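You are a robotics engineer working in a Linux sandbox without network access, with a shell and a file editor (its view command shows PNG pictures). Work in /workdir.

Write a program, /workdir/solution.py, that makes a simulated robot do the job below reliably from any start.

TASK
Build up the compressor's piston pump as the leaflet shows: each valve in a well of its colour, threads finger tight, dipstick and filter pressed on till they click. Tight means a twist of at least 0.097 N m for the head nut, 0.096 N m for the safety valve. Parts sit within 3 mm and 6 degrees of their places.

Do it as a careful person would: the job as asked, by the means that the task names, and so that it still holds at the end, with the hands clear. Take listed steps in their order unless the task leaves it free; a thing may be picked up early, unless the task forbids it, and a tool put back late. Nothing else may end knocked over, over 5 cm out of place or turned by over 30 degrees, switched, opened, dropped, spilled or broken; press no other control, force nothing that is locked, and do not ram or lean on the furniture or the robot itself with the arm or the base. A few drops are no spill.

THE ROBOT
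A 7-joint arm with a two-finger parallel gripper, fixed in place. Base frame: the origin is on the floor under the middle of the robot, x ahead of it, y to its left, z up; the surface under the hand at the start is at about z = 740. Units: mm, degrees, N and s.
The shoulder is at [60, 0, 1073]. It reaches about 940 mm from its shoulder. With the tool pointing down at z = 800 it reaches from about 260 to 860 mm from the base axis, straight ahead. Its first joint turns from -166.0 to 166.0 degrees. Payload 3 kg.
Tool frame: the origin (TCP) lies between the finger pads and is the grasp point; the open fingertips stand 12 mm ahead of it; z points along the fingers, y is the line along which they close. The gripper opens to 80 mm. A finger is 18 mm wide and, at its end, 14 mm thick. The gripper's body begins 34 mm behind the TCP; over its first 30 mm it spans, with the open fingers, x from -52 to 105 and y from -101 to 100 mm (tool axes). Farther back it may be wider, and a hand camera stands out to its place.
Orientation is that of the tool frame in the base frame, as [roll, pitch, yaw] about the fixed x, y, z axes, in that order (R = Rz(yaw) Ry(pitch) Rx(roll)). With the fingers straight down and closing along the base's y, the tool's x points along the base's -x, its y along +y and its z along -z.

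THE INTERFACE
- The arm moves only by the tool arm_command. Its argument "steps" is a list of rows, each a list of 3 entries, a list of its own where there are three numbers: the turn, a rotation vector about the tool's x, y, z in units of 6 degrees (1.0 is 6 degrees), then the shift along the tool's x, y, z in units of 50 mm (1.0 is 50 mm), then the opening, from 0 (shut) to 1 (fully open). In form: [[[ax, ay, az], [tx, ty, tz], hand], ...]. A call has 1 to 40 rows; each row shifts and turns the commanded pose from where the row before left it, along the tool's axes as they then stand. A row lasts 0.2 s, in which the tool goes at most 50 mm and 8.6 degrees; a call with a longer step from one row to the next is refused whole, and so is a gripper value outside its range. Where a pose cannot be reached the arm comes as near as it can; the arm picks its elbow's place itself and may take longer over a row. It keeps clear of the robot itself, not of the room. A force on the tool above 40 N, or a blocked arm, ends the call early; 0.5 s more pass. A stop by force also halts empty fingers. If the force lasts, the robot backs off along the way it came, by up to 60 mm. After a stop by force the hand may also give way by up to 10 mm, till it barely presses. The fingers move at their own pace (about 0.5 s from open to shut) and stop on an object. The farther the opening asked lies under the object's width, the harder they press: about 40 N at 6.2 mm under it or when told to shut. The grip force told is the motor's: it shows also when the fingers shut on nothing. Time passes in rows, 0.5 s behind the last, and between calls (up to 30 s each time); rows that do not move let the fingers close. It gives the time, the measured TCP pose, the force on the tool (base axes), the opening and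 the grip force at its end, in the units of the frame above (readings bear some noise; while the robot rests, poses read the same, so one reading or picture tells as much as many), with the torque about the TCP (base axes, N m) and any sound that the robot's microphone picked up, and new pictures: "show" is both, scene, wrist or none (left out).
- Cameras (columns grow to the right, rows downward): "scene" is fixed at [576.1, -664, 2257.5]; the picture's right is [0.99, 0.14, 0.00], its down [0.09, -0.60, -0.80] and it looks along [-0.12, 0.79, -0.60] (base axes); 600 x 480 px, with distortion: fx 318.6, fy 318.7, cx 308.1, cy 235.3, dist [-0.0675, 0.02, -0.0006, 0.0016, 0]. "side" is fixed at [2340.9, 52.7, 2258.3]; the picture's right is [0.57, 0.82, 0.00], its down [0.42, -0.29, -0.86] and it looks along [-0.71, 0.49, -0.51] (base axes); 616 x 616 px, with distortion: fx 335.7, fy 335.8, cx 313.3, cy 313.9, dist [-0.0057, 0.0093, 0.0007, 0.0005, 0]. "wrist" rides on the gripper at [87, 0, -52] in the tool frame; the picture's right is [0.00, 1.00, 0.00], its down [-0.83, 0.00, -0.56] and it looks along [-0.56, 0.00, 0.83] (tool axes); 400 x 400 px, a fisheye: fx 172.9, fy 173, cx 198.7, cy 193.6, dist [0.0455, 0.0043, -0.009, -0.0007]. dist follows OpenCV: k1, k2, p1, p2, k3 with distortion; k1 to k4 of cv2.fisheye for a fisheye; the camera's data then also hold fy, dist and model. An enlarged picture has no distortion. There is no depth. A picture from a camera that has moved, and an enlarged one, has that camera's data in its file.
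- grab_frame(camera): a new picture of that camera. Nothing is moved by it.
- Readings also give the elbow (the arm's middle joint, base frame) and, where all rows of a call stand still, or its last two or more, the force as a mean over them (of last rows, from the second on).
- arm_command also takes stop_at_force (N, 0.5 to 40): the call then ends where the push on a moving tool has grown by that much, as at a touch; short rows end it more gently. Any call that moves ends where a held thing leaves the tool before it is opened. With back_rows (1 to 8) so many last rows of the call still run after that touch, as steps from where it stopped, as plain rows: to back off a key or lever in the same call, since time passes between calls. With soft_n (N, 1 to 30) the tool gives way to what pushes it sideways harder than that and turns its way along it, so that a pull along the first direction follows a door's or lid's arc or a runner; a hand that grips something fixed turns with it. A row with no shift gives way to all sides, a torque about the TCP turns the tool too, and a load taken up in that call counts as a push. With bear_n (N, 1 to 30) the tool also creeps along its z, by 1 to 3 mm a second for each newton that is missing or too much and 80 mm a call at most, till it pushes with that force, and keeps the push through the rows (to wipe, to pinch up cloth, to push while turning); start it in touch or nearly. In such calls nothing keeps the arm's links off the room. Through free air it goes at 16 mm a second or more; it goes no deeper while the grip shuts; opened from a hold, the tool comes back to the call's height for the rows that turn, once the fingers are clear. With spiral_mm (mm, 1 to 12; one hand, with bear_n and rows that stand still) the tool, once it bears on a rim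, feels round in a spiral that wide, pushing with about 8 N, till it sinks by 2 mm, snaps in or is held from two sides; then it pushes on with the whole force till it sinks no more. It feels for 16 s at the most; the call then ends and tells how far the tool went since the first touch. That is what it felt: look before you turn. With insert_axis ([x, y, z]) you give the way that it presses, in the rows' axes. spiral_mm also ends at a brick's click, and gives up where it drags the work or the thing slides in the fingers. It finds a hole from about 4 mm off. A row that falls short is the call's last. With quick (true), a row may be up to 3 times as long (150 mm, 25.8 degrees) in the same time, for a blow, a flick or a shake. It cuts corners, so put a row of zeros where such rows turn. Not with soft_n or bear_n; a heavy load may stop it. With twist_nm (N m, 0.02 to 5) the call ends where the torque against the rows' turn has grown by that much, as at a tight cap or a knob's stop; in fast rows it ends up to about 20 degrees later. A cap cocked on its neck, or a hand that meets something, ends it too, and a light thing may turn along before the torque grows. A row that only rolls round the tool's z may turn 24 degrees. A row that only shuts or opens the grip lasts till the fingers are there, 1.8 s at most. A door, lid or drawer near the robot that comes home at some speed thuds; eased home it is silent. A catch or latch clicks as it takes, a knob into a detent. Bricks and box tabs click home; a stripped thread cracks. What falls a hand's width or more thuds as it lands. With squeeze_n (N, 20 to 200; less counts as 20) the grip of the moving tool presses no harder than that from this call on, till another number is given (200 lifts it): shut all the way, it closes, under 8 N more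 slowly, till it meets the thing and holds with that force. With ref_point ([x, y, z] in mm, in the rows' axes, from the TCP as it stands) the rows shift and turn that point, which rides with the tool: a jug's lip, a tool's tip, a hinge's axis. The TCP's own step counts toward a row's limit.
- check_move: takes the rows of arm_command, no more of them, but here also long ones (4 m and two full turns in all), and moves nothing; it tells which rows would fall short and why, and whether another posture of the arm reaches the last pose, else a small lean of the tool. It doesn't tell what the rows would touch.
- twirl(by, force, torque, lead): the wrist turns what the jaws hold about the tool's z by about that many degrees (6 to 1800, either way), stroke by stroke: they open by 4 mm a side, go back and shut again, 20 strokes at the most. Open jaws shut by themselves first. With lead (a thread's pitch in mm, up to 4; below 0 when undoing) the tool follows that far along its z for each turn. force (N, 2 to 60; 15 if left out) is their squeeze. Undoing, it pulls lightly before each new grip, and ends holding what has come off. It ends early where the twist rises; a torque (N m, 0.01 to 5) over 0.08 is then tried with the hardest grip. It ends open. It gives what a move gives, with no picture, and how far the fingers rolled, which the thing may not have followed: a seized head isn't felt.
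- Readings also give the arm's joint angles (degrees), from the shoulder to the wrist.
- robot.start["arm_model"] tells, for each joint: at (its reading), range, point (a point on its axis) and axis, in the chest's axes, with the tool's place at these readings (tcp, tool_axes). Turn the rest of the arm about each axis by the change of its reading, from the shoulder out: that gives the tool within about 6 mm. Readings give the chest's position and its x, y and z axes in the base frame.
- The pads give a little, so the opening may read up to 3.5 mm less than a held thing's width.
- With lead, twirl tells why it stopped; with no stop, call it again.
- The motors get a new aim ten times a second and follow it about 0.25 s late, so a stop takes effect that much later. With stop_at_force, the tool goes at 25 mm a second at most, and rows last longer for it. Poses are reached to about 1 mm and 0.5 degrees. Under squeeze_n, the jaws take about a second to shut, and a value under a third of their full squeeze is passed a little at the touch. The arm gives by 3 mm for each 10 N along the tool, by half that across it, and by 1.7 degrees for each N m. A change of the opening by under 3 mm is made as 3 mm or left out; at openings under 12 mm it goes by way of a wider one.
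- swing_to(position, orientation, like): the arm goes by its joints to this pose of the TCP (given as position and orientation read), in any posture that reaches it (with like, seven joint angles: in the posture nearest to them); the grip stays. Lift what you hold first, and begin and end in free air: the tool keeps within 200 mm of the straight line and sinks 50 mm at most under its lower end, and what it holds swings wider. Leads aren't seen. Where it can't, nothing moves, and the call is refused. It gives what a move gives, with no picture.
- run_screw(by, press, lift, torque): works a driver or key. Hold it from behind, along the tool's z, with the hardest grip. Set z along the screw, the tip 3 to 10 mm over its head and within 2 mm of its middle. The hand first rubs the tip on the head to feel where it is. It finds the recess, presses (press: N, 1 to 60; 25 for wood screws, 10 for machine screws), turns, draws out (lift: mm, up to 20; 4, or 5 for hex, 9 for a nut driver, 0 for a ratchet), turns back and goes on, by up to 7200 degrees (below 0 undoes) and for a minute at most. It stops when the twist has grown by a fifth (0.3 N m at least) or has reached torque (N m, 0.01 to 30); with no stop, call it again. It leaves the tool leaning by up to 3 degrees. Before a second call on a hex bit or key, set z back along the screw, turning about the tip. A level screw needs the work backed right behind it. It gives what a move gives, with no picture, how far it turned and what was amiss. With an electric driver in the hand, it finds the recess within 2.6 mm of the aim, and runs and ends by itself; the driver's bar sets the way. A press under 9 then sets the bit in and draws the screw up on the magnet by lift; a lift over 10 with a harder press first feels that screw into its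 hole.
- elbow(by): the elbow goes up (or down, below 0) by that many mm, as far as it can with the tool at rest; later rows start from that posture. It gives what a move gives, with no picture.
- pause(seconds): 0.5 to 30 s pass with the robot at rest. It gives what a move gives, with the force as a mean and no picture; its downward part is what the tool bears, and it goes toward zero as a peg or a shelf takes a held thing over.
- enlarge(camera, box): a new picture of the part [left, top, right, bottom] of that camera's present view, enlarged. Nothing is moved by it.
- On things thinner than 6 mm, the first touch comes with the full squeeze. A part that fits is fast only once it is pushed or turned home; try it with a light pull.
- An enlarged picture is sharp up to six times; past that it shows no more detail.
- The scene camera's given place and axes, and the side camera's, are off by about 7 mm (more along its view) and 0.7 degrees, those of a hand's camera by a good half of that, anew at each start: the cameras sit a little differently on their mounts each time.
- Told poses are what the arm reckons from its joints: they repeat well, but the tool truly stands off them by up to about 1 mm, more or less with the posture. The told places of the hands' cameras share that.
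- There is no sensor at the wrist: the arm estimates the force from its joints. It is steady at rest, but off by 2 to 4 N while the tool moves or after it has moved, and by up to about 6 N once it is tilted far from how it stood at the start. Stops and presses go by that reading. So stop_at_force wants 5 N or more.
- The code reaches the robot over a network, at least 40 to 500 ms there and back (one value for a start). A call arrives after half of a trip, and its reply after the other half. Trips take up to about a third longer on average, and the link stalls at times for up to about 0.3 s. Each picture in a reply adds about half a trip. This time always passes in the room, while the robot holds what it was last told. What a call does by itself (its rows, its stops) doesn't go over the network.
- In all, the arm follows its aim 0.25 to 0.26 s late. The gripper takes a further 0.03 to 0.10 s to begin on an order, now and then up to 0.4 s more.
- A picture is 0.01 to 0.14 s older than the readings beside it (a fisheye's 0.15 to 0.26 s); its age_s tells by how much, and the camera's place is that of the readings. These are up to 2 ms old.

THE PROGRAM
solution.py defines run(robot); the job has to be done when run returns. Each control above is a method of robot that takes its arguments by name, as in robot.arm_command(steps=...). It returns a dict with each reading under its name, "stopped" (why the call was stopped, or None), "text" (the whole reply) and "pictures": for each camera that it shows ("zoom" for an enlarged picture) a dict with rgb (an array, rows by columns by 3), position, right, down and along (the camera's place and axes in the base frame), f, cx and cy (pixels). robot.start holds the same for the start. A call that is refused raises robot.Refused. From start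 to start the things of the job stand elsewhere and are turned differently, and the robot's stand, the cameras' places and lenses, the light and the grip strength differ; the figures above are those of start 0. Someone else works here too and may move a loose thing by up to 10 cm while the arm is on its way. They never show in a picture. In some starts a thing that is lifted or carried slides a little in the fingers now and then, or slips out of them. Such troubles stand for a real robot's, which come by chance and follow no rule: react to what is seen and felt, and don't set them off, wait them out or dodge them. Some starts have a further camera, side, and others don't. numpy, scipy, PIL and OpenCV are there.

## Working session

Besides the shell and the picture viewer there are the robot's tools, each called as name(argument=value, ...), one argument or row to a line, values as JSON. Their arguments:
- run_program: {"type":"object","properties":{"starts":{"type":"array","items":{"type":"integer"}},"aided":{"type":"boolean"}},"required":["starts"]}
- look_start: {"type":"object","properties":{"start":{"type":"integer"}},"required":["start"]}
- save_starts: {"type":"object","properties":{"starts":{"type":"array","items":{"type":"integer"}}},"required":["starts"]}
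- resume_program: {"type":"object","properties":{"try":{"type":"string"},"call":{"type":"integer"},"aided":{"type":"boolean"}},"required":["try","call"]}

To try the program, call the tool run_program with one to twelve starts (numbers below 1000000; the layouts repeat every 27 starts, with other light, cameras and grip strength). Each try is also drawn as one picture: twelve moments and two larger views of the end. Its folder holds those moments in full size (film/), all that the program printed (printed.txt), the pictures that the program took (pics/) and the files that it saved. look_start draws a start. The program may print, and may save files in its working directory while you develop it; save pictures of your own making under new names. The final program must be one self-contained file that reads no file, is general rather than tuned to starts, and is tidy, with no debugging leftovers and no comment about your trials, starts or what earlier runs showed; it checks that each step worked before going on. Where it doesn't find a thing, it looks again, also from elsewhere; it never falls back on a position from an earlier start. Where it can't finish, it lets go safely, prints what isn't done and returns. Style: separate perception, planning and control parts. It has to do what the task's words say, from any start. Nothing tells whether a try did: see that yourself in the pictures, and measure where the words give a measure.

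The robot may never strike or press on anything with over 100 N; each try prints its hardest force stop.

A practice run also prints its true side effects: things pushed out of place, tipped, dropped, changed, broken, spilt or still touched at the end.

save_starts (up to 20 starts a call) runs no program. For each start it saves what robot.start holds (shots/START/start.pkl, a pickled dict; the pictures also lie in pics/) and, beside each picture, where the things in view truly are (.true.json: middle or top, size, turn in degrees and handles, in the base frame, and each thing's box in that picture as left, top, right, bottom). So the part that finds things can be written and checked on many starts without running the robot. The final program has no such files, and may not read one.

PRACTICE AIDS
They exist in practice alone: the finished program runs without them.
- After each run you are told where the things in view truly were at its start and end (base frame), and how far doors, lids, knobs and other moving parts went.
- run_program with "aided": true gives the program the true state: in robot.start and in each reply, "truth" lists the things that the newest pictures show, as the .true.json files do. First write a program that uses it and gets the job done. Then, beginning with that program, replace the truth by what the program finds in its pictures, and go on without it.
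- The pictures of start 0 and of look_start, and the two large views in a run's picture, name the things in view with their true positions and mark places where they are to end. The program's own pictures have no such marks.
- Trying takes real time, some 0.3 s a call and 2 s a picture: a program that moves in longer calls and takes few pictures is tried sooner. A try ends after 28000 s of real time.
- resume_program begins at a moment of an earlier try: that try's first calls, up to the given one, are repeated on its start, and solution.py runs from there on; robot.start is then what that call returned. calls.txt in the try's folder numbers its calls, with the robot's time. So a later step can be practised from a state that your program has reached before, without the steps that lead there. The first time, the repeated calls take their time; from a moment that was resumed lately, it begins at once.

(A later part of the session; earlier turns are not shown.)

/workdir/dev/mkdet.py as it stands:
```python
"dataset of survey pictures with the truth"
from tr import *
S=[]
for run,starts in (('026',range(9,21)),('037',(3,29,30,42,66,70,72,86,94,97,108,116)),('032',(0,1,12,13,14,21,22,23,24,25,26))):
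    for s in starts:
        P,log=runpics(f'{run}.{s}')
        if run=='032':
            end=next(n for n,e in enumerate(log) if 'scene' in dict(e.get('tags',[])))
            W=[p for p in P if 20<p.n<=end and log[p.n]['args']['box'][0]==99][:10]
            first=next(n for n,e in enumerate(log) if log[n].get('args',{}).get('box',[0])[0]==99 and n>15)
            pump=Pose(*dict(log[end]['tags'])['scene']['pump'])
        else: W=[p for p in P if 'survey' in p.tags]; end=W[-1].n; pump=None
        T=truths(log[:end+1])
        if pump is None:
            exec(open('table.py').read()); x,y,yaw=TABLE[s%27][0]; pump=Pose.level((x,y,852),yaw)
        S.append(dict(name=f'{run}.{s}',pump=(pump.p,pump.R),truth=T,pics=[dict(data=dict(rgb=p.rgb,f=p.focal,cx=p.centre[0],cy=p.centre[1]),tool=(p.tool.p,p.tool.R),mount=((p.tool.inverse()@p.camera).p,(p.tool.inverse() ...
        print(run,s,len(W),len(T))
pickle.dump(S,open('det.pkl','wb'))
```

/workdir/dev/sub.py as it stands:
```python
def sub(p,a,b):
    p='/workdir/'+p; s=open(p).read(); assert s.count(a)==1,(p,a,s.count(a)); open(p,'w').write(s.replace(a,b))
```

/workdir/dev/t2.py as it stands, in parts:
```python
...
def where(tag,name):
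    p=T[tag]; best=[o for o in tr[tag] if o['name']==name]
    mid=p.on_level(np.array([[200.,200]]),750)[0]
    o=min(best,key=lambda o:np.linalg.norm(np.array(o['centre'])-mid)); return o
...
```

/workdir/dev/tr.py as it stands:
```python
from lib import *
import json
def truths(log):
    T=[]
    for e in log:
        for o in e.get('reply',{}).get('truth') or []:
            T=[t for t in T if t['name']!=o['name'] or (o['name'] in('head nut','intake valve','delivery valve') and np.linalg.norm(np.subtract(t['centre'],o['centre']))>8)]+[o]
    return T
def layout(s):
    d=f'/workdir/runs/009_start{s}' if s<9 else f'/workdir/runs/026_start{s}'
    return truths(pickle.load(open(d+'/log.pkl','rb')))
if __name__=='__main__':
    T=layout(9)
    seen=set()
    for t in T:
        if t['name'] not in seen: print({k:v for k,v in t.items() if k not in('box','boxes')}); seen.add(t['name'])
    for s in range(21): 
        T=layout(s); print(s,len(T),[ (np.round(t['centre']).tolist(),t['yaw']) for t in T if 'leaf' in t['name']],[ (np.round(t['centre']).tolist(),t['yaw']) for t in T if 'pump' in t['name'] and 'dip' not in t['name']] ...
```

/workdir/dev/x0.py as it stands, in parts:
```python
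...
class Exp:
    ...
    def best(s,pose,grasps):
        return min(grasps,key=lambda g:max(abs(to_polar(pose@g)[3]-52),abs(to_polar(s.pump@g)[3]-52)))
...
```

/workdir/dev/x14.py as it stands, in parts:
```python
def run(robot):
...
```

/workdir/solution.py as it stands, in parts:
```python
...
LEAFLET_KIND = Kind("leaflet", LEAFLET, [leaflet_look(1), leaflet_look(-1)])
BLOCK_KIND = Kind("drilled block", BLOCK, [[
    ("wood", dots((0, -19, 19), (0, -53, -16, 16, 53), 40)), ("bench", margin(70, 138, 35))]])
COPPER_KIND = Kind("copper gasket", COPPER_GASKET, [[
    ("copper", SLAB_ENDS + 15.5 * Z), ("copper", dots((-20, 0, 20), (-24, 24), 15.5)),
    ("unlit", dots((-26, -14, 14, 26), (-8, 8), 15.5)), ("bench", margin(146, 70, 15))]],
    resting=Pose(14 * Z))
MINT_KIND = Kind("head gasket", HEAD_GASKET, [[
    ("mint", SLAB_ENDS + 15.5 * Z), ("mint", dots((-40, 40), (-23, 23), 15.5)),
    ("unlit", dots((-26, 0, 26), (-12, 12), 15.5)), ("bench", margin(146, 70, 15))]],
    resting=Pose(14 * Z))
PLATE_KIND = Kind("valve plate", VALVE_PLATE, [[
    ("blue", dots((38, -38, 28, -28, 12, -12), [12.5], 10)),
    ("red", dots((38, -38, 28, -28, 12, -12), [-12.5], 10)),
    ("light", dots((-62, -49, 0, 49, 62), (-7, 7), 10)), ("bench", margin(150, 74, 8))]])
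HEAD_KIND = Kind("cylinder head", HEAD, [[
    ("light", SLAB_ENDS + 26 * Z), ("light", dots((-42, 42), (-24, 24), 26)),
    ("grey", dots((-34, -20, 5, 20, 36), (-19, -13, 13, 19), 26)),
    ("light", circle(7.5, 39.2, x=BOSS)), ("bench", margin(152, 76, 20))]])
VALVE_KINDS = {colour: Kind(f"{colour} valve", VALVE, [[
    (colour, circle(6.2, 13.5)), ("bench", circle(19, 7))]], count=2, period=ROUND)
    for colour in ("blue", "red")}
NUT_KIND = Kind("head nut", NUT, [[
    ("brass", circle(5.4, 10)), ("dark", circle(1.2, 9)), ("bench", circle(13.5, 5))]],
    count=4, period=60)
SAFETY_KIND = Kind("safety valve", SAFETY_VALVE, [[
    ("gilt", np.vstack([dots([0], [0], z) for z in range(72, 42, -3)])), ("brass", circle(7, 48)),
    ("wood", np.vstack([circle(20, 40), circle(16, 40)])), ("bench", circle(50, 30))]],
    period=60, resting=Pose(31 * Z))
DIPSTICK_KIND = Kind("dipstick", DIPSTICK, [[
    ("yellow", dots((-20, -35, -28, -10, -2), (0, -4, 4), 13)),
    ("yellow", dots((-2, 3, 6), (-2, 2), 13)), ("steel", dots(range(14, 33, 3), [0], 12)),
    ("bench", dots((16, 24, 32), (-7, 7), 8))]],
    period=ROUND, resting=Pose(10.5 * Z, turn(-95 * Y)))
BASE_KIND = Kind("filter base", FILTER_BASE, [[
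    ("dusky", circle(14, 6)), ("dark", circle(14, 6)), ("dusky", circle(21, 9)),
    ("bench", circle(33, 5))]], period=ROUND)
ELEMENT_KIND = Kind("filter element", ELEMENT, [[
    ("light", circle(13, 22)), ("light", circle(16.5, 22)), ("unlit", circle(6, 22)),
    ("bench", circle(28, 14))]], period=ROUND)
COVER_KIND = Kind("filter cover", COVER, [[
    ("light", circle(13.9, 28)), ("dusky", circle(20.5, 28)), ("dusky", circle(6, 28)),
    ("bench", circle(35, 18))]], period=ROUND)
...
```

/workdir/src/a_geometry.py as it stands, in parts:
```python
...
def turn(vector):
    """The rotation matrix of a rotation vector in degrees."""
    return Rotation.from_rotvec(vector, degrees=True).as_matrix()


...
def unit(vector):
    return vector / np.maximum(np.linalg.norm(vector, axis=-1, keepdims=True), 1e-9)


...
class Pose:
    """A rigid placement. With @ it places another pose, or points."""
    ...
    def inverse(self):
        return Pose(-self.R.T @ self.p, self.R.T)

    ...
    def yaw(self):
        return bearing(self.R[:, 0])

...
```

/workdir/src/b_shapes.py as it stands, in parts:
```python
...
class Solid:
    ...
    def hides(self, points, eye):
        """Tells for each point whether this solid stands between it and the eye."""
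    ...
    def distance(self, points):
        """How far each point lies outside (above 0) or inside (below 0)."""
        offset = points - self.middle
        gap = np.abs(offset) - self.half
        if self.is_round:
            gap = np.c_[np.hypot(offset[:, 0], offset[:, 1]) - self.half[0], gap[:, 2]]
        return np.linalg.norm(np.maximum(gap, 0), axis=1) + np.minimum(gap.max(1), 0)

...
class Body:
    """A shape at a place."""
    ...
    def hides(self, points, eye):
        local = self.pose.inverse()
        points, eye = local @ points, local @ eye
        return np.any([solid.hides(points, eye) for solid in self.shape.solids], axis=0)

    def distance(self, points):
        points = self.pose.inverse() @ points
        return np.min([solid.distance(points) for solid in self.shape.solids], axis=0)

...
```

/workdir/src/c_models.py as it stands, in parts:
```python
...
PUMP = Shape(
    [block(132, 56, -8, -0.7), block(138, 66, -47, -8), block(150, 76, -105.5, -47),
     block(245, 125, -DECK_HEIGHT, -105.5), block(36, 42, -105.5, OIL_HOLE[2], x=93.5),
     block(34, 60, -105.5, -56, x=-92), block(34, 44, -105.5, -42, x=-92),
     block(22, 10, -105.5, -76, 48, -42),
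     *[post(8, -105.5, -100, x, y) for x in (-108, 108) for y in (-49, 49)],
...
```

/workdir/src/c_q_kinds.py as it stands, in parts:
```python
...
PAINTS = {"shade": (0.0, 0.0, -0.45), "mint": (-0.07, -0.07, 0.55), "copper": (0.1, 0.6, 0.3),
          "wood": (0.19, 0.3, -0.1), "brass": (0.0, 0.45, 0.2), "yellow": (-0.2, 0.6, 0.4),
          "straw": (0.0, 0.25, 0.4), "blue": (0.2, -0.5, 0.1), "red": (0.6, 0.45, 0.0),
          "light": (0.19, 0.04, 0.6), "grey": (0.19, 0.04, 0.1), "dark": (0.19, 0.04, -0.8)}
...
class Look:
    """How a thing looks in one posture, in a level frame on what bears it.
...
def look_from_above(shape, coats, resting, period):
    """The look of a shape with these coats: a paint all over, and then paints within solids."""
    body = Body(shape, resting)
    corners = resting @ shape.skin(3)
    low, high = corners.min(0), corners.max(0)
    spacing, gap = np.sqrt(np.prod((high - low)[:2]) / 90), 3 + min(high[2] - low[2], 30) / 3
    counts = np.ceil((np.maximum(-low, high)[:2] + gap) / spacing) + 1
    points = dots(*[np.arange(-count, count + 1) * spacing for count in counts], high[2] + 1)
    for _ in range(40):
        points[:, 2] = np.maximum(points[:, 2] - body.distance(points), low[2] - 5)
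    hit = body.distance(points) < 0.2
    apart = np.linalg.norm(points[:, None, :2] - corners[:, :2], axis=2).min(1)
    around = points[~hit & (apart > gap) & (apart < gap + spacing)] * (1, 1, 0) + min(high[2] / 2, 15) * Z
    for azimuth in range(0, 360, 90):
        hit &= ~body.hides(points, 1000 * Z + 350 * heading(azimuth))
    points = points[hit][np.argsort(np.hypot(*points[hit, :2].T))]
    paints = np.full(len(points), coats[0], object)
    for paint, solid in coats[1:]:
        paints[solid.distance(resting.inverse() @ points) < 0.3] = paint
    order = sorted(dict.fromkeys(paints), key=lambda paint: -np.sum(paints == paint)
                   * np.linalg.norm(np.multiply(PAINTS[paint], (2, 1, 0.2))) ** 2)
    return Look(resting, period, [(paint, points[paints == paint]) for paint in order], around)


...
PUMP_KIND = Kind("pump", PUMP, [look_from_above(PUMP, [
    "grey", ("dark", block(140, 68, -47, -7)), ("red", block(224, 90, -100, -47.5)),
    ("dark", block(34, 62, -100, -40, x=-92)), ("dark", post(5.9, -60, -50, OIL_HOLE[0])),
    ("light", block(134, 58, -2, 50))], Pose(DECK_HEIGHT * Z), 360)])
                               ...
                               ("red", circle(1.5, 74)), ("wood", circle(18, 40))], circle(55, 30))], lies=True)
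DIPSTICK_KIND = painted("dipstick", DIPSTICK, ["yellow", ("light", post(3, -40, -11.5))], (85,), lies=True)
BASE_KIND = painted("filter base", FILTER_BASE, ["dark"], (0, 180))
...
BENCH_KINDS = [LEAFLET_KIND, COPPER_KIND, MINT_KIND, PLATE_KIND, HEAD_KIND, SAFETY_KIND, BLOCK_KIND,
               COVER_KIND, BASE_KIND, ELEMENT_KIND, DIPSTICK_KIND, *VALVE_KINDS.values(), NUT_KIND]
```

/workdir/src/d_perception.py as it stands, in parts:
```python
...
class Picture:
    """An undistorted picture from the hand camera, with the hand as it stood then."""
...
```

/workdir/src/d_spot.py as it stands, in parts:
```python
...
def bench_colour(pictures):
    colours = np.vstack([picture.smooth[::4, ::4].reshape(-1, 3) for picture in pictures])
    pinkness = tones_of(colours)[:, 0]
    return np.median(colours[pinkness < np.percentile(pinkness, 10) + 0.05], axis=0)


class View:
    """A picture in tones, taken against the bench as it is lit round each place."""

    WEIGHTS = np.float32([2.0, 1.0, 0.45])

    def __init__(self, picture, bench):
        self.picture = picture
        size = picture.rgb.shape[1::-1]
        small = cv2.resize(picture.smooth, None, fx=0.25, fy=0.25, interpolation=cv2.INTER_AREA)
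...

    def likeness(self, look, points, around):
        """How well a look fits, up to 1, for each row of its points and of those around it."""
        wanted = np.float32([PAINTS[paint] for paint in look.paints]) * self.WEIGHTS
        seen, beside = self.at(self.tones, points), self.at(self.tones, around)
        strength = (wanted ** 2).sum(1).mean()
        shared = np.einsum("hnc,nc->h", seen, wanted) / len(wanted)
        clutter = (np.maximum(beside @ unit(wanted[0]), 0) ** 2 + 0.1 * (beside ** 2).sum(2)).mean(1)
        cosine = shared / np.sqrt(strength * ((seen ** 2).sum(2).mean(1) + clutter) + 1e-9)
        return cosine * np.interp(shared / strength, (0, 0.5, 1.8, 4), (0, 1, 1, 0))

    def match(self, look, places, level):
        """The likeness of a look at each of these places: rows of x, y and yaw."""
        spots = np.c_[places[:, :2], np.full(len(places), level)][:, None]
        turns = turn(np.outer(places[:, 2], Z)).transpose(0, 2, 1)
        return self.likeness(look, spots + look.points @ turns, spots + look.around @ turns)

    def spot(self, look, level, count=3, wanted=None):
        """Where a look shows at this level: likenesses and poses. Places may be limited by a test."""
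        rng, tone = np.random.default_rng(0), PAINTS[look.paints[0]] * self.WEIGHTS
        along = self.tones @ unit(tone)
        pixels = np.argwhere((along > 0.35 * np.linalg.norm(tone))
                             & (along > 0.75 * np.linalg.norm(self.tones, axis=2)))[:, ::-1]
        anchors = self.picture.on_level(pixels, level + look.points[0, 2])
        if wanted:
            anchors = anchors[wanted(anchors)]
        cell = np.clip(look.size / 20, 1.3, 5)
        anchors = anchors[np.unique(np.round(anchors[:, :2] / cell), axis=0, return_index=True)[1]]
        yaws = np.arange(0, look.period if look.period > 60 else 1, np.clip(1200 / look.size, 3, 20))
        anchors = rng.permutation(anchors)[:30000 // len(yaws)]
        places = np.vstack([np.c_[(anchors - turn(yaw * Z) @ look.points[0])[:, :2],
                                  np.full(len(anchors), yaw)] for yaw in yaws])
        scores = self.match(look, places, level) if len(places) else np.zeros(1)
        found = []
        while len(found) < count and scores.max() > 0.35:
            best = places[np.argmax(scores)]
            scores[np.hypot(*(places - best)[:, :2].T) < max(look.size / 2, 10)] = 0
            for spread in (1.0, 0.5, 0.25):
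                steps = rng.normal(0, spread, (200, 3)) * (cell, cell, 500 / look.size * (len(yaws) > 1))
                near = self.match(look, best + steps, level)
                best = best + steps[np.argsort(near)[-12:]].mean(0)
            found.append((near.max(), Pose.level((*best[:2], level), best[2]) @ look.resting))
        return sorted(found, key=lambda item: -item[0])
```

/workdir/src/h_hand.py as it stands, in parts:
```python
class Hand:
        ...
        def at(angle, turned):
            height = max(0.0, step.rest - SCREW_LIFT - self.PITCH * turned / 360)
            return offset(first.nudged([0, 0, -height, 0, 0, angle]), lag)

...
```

```bash
cd /workdir; head -4 src_old3/c_q_kinds.py; head -2 src_old3/c_q_kinds.py >> src/c_models.py; tail -5 src/c_models.py; cd dev;  python mkdet.py | tr '\n' ';'; python - <<'E'
from lib import *
for k in BENCH_KINDS+[PUMP_KIND]:
    for l in k.looks: print(k.name,len(l.points),len(l.around),round(l.size),l.period,{p:l.paints.count(p) for p in dict.fromkeys(l.paints)},l.points[0].round(),l.resting.p.round(1))
E
```

```text
BLOCK = Shape([block(48, 116, 0, 40)])
GASKET_REST = Shape([block(14, 96, -14, -0.5, x) for x in (-43, 43)])
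LEAFLET = Shape([*[block(436, 206 - 11 * k, 22 * k, 22 * k + 22, y=97 + 5.5 * k) for k in range(12)],
                 block(1500, 20, 0, 450, y=200)])  # with the bench's backboard behind it
ELEMENT = Shape([post(18, 0, 22)], [ring(18, 0), ring(18, 22, BRIGHT), ring(10.65, 22, DARK)])
COVER = turned([(24.9, 0, 28)],
               [ring(24.8, 0), ring(25, 28), ring(16, 28.3, BRIGHT), ring(11.8, 28.3, DARK)])
BLOCK = Shape([block(48, 116, 0, 40)])
GASKET_REST = Shape([block(14, 96, -14, -0.5, x) for x in (-43, 43)])Traceback (most recent call last):
  File "/workdir/dev/mkdet.py", line 2, in <module>
    from tr import *
  File "/workdir/dev/tr.py", line 1, in <module>
    from lib import *
  File "/workdir/dev/lib.py", line 9, in <module>
    for f in sorted(glob.glob('/workdir/src/*.py')): exec(compile(open(f).read(),f,'exec'))
                                                     ~~~~^^^^^^^^^^^^^^^^^^^^^^^^^^^^^^^^^^
  File "/workdir/src/c_q_kinds.py", line 96, in <module>
    LEAFLET_KIND = Kind("leaflet", LEAFLET, [leaflet_look(1), leaflet_look(-1)])
                                   ^^^^^^^
NameError: name 'LEAFLET' is not defined
Traceback (most recent call last):
  File "<stdin>", line 1, in <module>
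  File "/workdir/dev/lib.py", line 9, in <module>
    for f in sorted(glob.glob('/workdir/src/*.py')): exec(compile(open(f).read(),f,'exec'))
                                                     ~~~~^^^^^^^^^^^^^^^^^^^^^^^^^^^^^^^^^^
  File "/workdir/src/c_q_kinds.py", line 96, in <module>
    LEAFLET_KIND = Kind("leaflet", LEAFLET, [leaflet_look(1), leaflet_look(-1)])
                                   ^^^^^^^
NameError: name 'LEAFLET' is not defined
```

```bash
cd /workdir; sed -n 3,4p src_old3/c_q_kinds.py >> src/c_models.py; cd dev;  python mkdet.py | tr '\n' ';'; python - <<'E'
from lib import *
for k in BENCH_KINDS+[PUMP_KIND]:
    for l in k.looks: print(k.name,len(l.points),len(l.around),round(l.size),l.period,{p:l.paints.count(p) for p in dict.fromkeys(l.paints)},l.points[0].round(),l.resting.p.round(1))
E
```

```text
026 9 8 20;026 10 8 20;026 11 8 20;026 12 8 16;026 13 8 20;026 14 8 20;026 15 8 20;026 16 8 16;026 17 8 17;026 18 8 16;026 19 8 17;026 20 8 16;037 3 8 16;037 29 8 16;037 30 8 19;037 42 8 17;037 66 8 16;037 70 8 16;037 72 8 16;037 86 8 17;037 94 7 20;037 97 8 20;037 108 8 20;037 116 8 20;032 0 7 20;032 1 8 20;032 12 7 16;032 13 5 20;032 14 10 20;032 21 10 17;032 22 7 20;032 23 10 20;032 24 8 20;032 25 10 17;032 26 10 20;leaflet 12 12 201 360 {'light': 12} [204.   3.   6.] [0. 0. 0.]
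leaflet 12 12 201 360 {'light': 12} [-204.    3.    6.] [0. 0. 0.]
copper gasket 105 48 127 360 {'copper': 81, 'shade': 24} [ 0.  0. 16.] [ 0.  0. 14.]
copper gasket 105 48 127 360 {'copper': 81, 'shade': 24} [0. 0. 2.] [-0. -0. -0.]
head gasket 105 48 127 360 {'mint': 73, 'shade': 32} [ 0.  0. 16.] [ 0.  0. 14.]
head gasket 105 48 127 360 {'mint': 73, 'shade': 32} [0. 0. 2.] [-0. -0. -0.]
valve plate 105 48 127 360 {'red': 12, 'light': 77, 'blue': 12, 'shade': 4} [-18.  -9.  10.] [-0. -0. -0.]
valve plate 105 48 127 360 {'light': 101, 'shade': 4} [ 0.  0. 10.] [-0. -0. 10.]
cylinder head 95 52 127 360 {'light': 61, 'grey': 28, 'dark': 2, 'shade': 4} [-9. -9. 40.] [-0. -0. -0.]
safety valve 47 12 36 0.0 {'brass': 23, 'red': 12, 'wood': 12} [ 0.  0. 66.] [ 0.  0. 31.]
safety valve 65 60 40 360 {'brass': 59, 'red': 6} [ 0.  0. 17.] [-21.8  -0.    8.5]
drilled block 105 56 110 180 {'wood': 105} [ 0.  0. 40.] [-0. -0. -0.]
filter cover 69 52 42 0.0 {'dark': 61, 'light': 8} [ 0.  0. 28.] [-0. -0. -0.]
filter cover 91 60 47 360 {'dark': 91} [ 0.  0. 50.] [-14.   -0.   24.9]
filter cover 69 52 42 0.0 {'dark': 69} [ 0.  0. 28.] [-0. -0. 28.]
filter base 53 40 42 0.0 {'dark': 53} [ 0.  0. 18.] [-0. -0. -0.]
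filter base 69 40 42 0.0 {'dark': 69} [ 0.  0. 18.] [-0. -0. 18.]
filter element 69 44 30 0.0 {'light': 48, 'shade': 21} [-8.  8. 22.] [-0. -0. -0.]
filter element 77 76 30 360 {'straw': 77} [ 0.  0. 36.] [-11.  -0.  18.]
dipstick 39 62 68 360 {'yellow': 33, 'light': 6} [ 0.  0. 20.] [-1.7 -0.   9.9]
blue valve 49 56 17 0.0 {'blue': 44, 'light': 5} [-2. -2. 14.] [-0. -0. -0.]
blue valve 69 72 19 360 {'blue': 34, 'light': 35} [ 2.  0. 18.] [-6.5 -0.  10.9]
blue valve 69 56 17 0.0 {'light': 69} [ 0.  0. 14.] [-0.  -0.  13.5]
red valve 49 56 17 0.0 {'red': 44, 'light': 5} [-2. -2. 14.] [-0. -0. -0.]
red valve 69 72 19 360 {'red': 34, 'light': 35} [ 2.  0. 18.] [-6.5 -0.  10.9]
red valve 69 56 17 0.0 {'light': 69} [ 0.  0. 14.] [-0.  -0.  13.5]
head nut 69 60 11 60 {'brass': 44, 'dark': 25} [ 0.  4. 10.] [-0.  0. -0.]
head nut 99 76 12 360 {'brass': 99} [ 0.  0. 13.] [-5.   0.   6.5]
pump 30 52 221 360 {'red': 3, 'light': 13, 'grey': 12, 'dark': 2} [111.   0.  55.] [  0.   0. 112.]
```

```bash
cd /workdir/dev; python - <<'E'
from sub import sub
sub('src/c_q_kinds.py','''    spacing, gap = np.sqrt(np.prod((high - low)[:2]) / 90), 3 + min(high[2] - low[2], 30) / 3''','''    spacing, gap = min(10, np.sqrt(np.prod((high - low)[:2]) / 90)), 3 + min(high[2] - low[2], 30) / 3''')
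sub('src/c_q_kinds.py','''    points = points[hit][np.argsort(np.hypot(*points[hit, :2].T))]
    paints = np.full(len(points), coats[0], object)
    for paint, solid in coats[1:]:
        paints[solid.distance(resting.inverse() @ points) < 0.3] = paint
    order = sorted(dict.fromkeys(paints), key=lambda paint: -np.sum(paints == paint)
                   * np.linalg.norm(np.multiply(PAINTS[paint], (2, 1, 0.2))) ** 2)
    return Look(resting, period, [(paint, points[paints == paint]) for paint in order], around)
''','''    paints = np.where(hit, coats[0], None)
    for paint, solid in coats[1:]:
        paints[hit & (solid.distance(resting.inverse() @ points) < 0.3)] = paint

    def inmost_first(has_it):
        depths = np.linalg.norm(points[has_it, None, :2] - points[~has_it, :2], axis=2).min(1)
        return points[has_it][np.argsort(-depths)]
    order = sorted(dict.fromkeys(paints[hit]), key=lambda paint: -np.sum(paints == paint)
                   * np.linalg.norm(np.multiply(PAINTS[paint], (2, 1, 0.2))) ** 2)
    return Look(resting, period, [(paint, inmost_first(paints == paint)) for paint in order], around)
''')
sub('src/c_q_kinds.py','(85,), lies','(95,), lies')
E
cat > mklay.py <<'E'
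"true start places by layout"
from tr import *
LAY={}
def add(l,o):
    T=LAY.setdefault(l,[])
    if not any(t['name']==o['name'] and (o['name'] not in('head nut','intake valve','delivery valve') or np.linalg.norm(np.subtract(t['centre'],o['centre']))<8) for t in T): T.append({k:o[k] for k in('name','centre','yaw','tilt')})
for f in glob.glob('/workdir/shots/*/pics/*.true.json'):
    j=json.load(open(f)); 
    for o in (j if isinstance(j,list) else j.get('things',j.get('truth'))): add(int(f.split('/')[3])%27,o)
for s in pickle.load(open('det.pkl','rb')):
    for o in s['truth']: add(int(s['name'][4:])%27,o)
for l in range(9):
    for o in layout(l): add(l,o)
print({l:len(T) for l,T in sorted(LAY.items())}); pickle.dump(LAY,open('lay.pkl','wb'))
E
python mklay.py
```

```text
{0: 20, 1: 20, 2: 19, 3: 20, 4: 19, 5: 19, 6: 17, 7: 18, 8: 20, 9: 20, 10: 20, 11: 20, 12: 17, 13: 20, 14: 20, 15: 20, 16: 20, 17: 18, 18: 17, 19: 18, 20: 19, 21: 17, 22: 20, 23: 20, 24: 20, 25: 17, 26: 20}
```

```bash
cd /workdir/dev; cat > det.py <<'E'
from lib import *
import time,collections
from multiprocessing import Pool
KN={'copper gasket':COPPER_KIND,'head gasket':MINT_KIND,'valve plate':PLATE_KIND,'cylinder head':HEAD_KIND,'intake valve':VALVE_KINDS['blue'],'delivery valve':VALVE_KINDS['red'],'head nut':NUT_KIND,'safety valve':SAFETY_KIND,'pump dipstick':DIPSTICK_KIND,'filter base':BASE_KIND,'pleated element':ELEMENT_KIND,'filter cover':COVER_KIND,'drilled block':BLOCK_KIND,'leaflet':LEAFLET_KIND,'pump':PUMP_KIND}
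LAY=pickle.load(open('/workdir/dev/lay.pkl','rb'))
def pics(s): return [Picture(p['data'],Pose(*p['tool']),Pose(*p['mount']),79.9) for p in s['pics']]
def one(s):
    P=pics(s); bench=bench_colour(P); V=[View(p,bench) for p in P]; pump=Body(PUMP,Pose(*s['pump'])); T=LAY[int(s['name'][4:])%27]+[dict(name='pump',centre=pump.pose.p,yaw=pump.pose.yaw)]
    out={}; tones=collections.defaultdict(list)
    for n in names:
        k=KN[n]; tt=[t for t in T if t['name']==n]; best=[0]*len(tt); err=[0]*len(tt); false=(0,'')
        for vi,v in enumerate(V):
          for look in k.looks[:2 if n=='leaflet' else 1]:
            def wanted(a):
                q=pump.pose.inverse()@a
                return np.ones(len(a),bool) if n=='pump' else ~pump.hides(a,v.picture.camera.p)&(pump.distance(a)>0)&(q[:,1]>-360)&(q[:,1]<(400 if n=='leaflet' else 300))
            for sc,po in v.spot(look,740,k.count+2,wanted):
                c=po@((0,96.5,0) if n=='leaflet' else (0,0,0)); d=[np.hypot(*(c-t['centre'])[:2]) for t in tt]
                if d and min(d)<(25 if n=='leaflet' else 9):
                    i=np.argmin(d)
                    if sc>best[i]: best[i]=sc; err[i]=d[i]
                    if sc>.6:
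                        seen=v.at(v.tones,((po@look.resting.inverse())@look.points)[None])[0]/v.WEIGHTS
                        for p in set(look.paints): tones[n,p].append(seen[np.array(look.paints)==p].mean(0))
                elif tt and sc>false[0]:
                    o=min(T,key=lambda t:np.hypot(*(c-t['centre'])[:2])); false=(sc,f"{o['name'].split()[-1]}+{np.hypot(*(c-o['centre'])[:2]):.0f}@{vi}")
        out[n]=(min(best,default=-1),max(err,default=0),*false)
    return out,dict(tones)
if __name__=='__main__':
    names=[n for n in KN if len(sys.argv)<2 or any(a in n for a in sys.argv[1:])]
    S=pickle.load(open('/workdir/dev/det.pkl','rb')); t0=time.time(); cv2.setNumThreads(1)
    R=Pool(2).map(one,S)
    for n in names:
        r=[(o[n],s['name']) for (o,_),s in zip(R,S) if o[n][0]>=0]; tr=sorted(r,key=lambda a:a[0][0]); fa=sorted(r,key=lambda a:-a[0][2])
        print(f'{n[:14]:14} true med {np.median([a[0][0] for a in r]):.2f} low',*[f'{a[0][0]:.2f}({a[1]})' for a in tr[:4]],f'err {max(a[0][1] for a in r):.0f} | false med {np.median([a[0][2] for a in r]):.2f}',*[f'{a[0][2]:.2f}({a[1]} {a[0][3]})' for a in fa[:3]])
        for key in dict.fromkeys(k for _,t in R for k in t if k[0]==n):
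            a=np.array([np.mean(t[key],0) for _,t in R if key in t]); print('       ',key[1],np.median(a,0),a.std(0),end='')
        print()
    print(time.time()-t0)
E
OMP_NUM_THREADS=1 python det.py
```

```text
Still running in the background as job /tmp/bash_jobs.1000/3bb57f599acf (pid 10242).
```

```bash
kill -- -$(cat /tmp/bash_jobs.1000/3bb57f599acf/pid); cd /workdir/dev; cat > prof.py <<'E'
from det import *
import cProfile,pstats,det
det.names=list(KN); S=pickle.load(open('det.pkl','rb')); s=S[12]; s['pics']=s['pics'][:3]
cProfile.run('one(s)','/tmp/p'); pstats.Stats('/tmp/p').sort_stats('tottime').print_stats(10)
E
OMP_NUM_THREADS=1 timeout 300 python prof.py | cut -c1-140 | tail -18
```

```text
         145830 function calls (145828 primitive calls) in 12.143 seconds

   Ordered by: internal time
   List reduced from 209 to 10 due to restriction <10>

   ncalls  tottime  percall  cumtime  percall filename:lineno(function)
     8222    4.419    0.001    4.419    0.001 {method 'reduce' of 'numpy.ufunc' objects}
      918    1.717    0.002    1.717    0.002 /workdir/src/d_perception.py:17(pixels)
      453    1.573    0.003    7.498    0.017 /workdir/src/d_spot.py:53(match)
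     1404    1.359    0.001    1.361    0.001 /workdir/src/a_geometry.py:71(__matmul__)
      762    0.785    0.001    2.502    0.003 /workdir/src/b_shapes.py:17(hides)
      918    0.725    0.001    0.725    0.001 {remap}
      453    0.297    0.001    0.297    0.001 {method 'argsort' of 'numpy.ndarray' objects}
      720    0.279    0.000    1.195    0.002 /workdir/src/b_shapes.py:32(distance)
      453    0.193    0.000    5.830    0.013 /workdir/src/d_spot.py:43(likeness)
       48    0.173    0.004   11.971    0.249 /workdir/src/d_spot.py:59(spot)
```

```bash
cd /workdir/dev; python - <<'E'
from sub import sub
sub('src/d_spot.py','''    def likeness(self, look, points, around):
        """How well a look fits, up to 1, for each row of its points and of those around it."""
        wanted = np.float32([PAINTS[paint] for paint in look.paints]) * self.WEIGHTS
        seen, beside = self.at(self.tones, points), self.at(self.tones, around)
        strength = (wanted ** 2).sum(1).mean()
        shared = np.einsum("hnc,nc->h", seen, wanted) / len(wanted)
        clutter = (np.maximum(beside @ unit(wanted[0]), 0) ** 2 + 0.1 * (beside ** 2).sum(2)).mean(1)
        cosine = shared / np.sqrt(strength * ((seen ** 2).sum(2).mean(1) + clutter) + 1e-9)
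        return cosine * np.interp(shared / strength, (0, 0.5, 1.8, 4), (0, 1, 1, 0))

    def match(self, look, places, level):
        """The likeness of a look at each of these places: rows of x, y and yaw."""
        spots = np.c_[places[:, :2], np.full(len(places), level)][:, None]
        turns = turn(np.outer(places[:, 2], Z)).transpose(0, 2, 1)
        return self.likeness(look, spots + look.points @ turns, spots + look.around @ turns)
''','''    def likeness(self, look, positions, axes, stride=1):
        """How well a look fits, up to 1, with its frame at each of these positions and axes."""
        wanted = np.float32([PAINTS[paint] for paint in look.paints[::stride]]) * self.WEIGHTS
        seen, beside = (self.at(self.tones, positions[:, None] + points[::stride] @ axes.transpose(0, 2, 1))
                        for points in (look.points, look.around))
        strength = (wanted ** 2).sum() / len(wanted)
        shared = np.einsum("hnc,nc->h", seen, wanted) / len(wanted)
        clutter = (np.maximum(beside @ unit(wanted[0]), 0) ** 2).mean(1) + 0.1 * power(beside)
        cosine = shared / np.sqrt(strength * (power(seen) + clutter) + 1e-9)
        return cosine * np.interp(shared / strength, (0, 0.5, 1.8, 4), (0, 1, 1, 0))

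    def match(self, look, places, level, stride=1):
        """The likeness of a look at each of these places: rows of x, y and yaw."""
        positions = np.c_[places[:, :2], np.full(len(places), level)]
        return self.likeness(look, positions, turn(np.outer(places[:, 2], Z)), stride)
''')
sub('src/d_spot.py','''class View:''','''def power(table):
    return np.einsum("hnc,hnc->h", table, table) / table.shape[1]


class View:''')
sub('src/d_spot.py','''        scores = self.match(look, places, level) if len(places) else np.zeros(1)
        found = []
''','''        if not len(places):
            return []
        rough = self.match(look, places, level, stride=1 + len(look.points) // 20)
        places = places[np.argsort(-rough)[:1000]]
        scores, found = self.match(look, places, level), []
''')
sub('src/d_spot.py','(200, 3)','(120, 3)')
sub('src/d_spot.py','[-12:]','[-8:]')
sub('src/d_spot.py','''        if wanted:
            anchors = anchors[wanted(anchors)]
        cell = np.clip(look.size / 20, 1.3, 5)
        anchors = anchors[np.unique(np.round(anchors[:, :2] / cell), axis=0, return_index=True)[1]]
''','''        cell = np.clip(look.size / 15, 1.3, 6)
        anchors = anchors[np.unique(np.round(anchors[:, :2] / cell) @ (1, 1e5), return_index=True)[1]]
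        if wanted:
            anchors = anchors[wanted(anchors)]
''')
E
OMP_NUM_THREADS=1 timeout 300 python prof.py | cut -c1-140 | tail -17 | head -9;  OMP_NUM_THREADS=1 timeout 560 python det.py
```

```text
   Ordered by: internal time
   List reduced from 203 to 10 due to restriction <10>

   ncalls  tottime  percall  cumtime  percall filename:lineno(function)
     6506    1.032    0.000    1.032    0.000 {method 'reduce' of 'numpy.ufunc' objects}
     1014    0.580    0.001    0.580    0.001 /workdir/src/d_perception.py:17(pixels)
     1503    0.499    0.000    1.743    0.001 /workdir/src/d_spot.py:50(<genexpr>)
     1500    0.320    0.000    0.322    0.000 /workdir/src/a_geometry.py:71(__matmul__)
copper gasket  true med 0.90 low 0.77(032.14) 0.83(037.70) 0.87(037.3) 0.87(026.18) err 5 | false med 0.56 0.69(037.29 valve+752@6) 0.63(037.108 block+10@1) 0.63(037.97 valve+595@6)
        shade [ 0.02  0.14 -0.52] [0.01 0.03 0.06]        copper [0.12 0.43 0.25] [0.03 0.06 0.06]
head gasket    true med 0.82 low 0.00(037.70) 0.66(037.3) 0.70(032.14) 0.72(032.1) err 3 | false med 0.00 0.00(026.9 ) 0.00(026.10 ) 0.00(026.11 )
        mint [-0.03 -0.05  0.46] [0.02 0.01 0.06]        shade [-0.03 -0.   -0.35] [0.01 0.01 0.04]
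valve plate    true med 0.94 low 0.90(037.94) 0.91(037.3) 0.91(037.116) 0.91(037.29) err 4 | false med 0.68 0.71(026.17 pump+44@2) 0.70(026.19 pump+59@3) 0.70(032.26 pump+57@2)
        shade [ 0.18 -0.01 -0.31] [0.03 0.04 0.25]        light [ 0.19 -0.    0.65] [0.02 0.04 0.11]        blue [ 0.26 -0.26  0.05] [0.03 0.05 0.08]        red [ 0.47  0.28 -0.04] [0.04 0.04 0.08]
cylinder head  true med 0.91 low 0.86(032.0) 0.87(037.42) 0.88(037.29) 0.88(032.26) err 5 | false med 0.81 0.86(026.10 plate+12@7) 0.86(032.21 valve+134@9) 0.86(026.18 nut+107@6)
        shade [ 0.16  0.03 -0.29] [0.02 0.02 0.24]        light [0.16 0.02 0.69] [0.02 0.04 0.1 ]        dark [ 0.16  0.04 -0.09] [0.02 0.01 0.42]        grey [0.17 0.03 0.54] [0.01 0.03 0.09]
intake valve   true med 0.95 low 0.86(026.14) 0.87(032.13) 0.90(037.94) 0.94(037.70) err 6 | false med 0.77 0.86(026.17 valve+10@5) 0.80(032.25 plate+27@5) 0.80(026.9 valve+10@6)
        light [ 0.2  -0.22  0.4 ] [0.03 0.04 0.09]        blue [ 0.18 -0.29  0.12] [0.03 0.03 0.06]
delivery valve true med 0.98 low 0.00(026.14) 0.96(037.70) 0.97(026.12) 0.97(037.29) err 6 | false med 0.88 0.92(037.70 nut+103@3) 0.91(026.17 valve+15@5) 0.91(032.21 plate+23@2)
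        light [0.35 0.2  0.43] [0.05 0.05 0.1 ]        red [0.48 0.37 0.05] [0.05 0.04 0.07]
head nut       true med 0.40 low 0.00(026.14) 0.00(026.17) 0.00(037.3) 0.00(037.29) err 5 | false med 0.67 0.73(032.13 gasket+55@1) 0.72(037.42 gasket+59@3) 0.72(026.18 gasket+56@6)
        dark [ 0.    0.46 -0.94] [0.02 0.05 0.2 ]        brass [0.01 0.31 0.18] [0.02 0.04 0.12]
safety valve   true med 0.91 low 0.82(037.86) 0.85(032.24) 0.86(032.25) 0.86(032.21) err 4 | false med 0.85 0.88(037.97 valve+61@3) 0.88(026.13 nut+45@7) 0.88(026.20 pump+72@7)
        red [0.52 0.51 0.19] [0.09 0.11 0.16]        brass [-0.04  0.56  0.05] [0.05 0.08 0.15]        wood [0.16 0.27 0.13] [0.02 0.02 0.06]
pump dipstick  true med 0.98 low 0.91(037.70) 0.93(037.108) 0.94(026.19) 0.95(037.3) err 5 | false med 0.94 0.97(032.25 dipstick+28@3) 0.96(037.116 dipstick+34@3) 0.95(032.26 dipstick+31@0)
        light [0.14 0.02 0.49] [0.02 0.02 0.12]        yellow [-0.17  0.5   0.35] [0.03 0.07 0.09]
filter base    true med 0.94 low 0.92(037.3) 0.92(032.1) 0.93(032.24) 0.93(032.12) err 9 | false med 0.86 0.94(026.9 base+9@7) 0.92(032.12 base+9@4) 0.92(026.19 base+10@5)
        dark [ 0.17  0.04 -0.93] [0.02 0.01 0.1 ]
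pleated elemen true med 0.87 low 0.74(026.14) 0.82(037.3) 0.82(032.22) 0.83(037.108) err 4 | false med 0.80 0.83(032.26 cover+3@6) 0.83(037.116 cover+3@7) 0.83(026.9 cover+1@2)
        shade [ 0.04  0.22 -0.78] [0.02 0.03 0.26]        light [0.16 0.04 0.71] [0.02 0.04 0.12]
filter cover   true med 0.78 low 0.73(026.13) 0.74(026.9) 0.75(037.108) 0.76(032.25) err 4 | false med 0.84 0.87(026.13 base+15@3) 0.87(026.14 base+10@2) 0.86(037.86 base+9@5)
        light [0.18 0.01 0.51] [0.01 0.02 0.08]        dark [ 0.17  0.01 -0.1 ] [0.01 0.01 0.04]
drilled block  true med 0.89 low 0.77(032.14) 0.85(037.3) 0.85(026.14) 0.86(032.23) err 5 | false med 0.77 0.83(026.10 valve+80@6) 0.82(037.97 valve+568@6) 0.81(026.9 valve+109@6)
        wood [0.15 0.25 0.1 ] [0.01 0.02 0.06]
leaflet        true med 0.98 low 0.88(037.42) 0.95(032.23) 0.96(037.3) 0.97(037.94) err 14 | false med 0.98 0.99(032.13 plate+89@3) 0.99(026.14 pump+94@5) 0.99(026.13 pump+95@1)
        light [0.16 0.04 0.63] [0.01 0.04 0.11]
pump           true med 0.84 low 0.00(037.86) 0.71(037.116) 0.72(037.72) 0.73(032.22) err 9 | false med 0.71 0.91(037.86 pump+9@5) 0.81(037.116 pump+9@4) 0.80(032.21 pump+10@4)
        light [0.14 0.01 0.43] [0.03 0.03 0.14]        dark [ 0.13  0.05 -0.3 ] [0.04 0.01 0.22]        grey [0.16 0.03 0.23] [0.02 0.02 0.05]        red [0.56 0.38 0.01] [0.06 0.05 0.1 ]
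186.65177869796753
```

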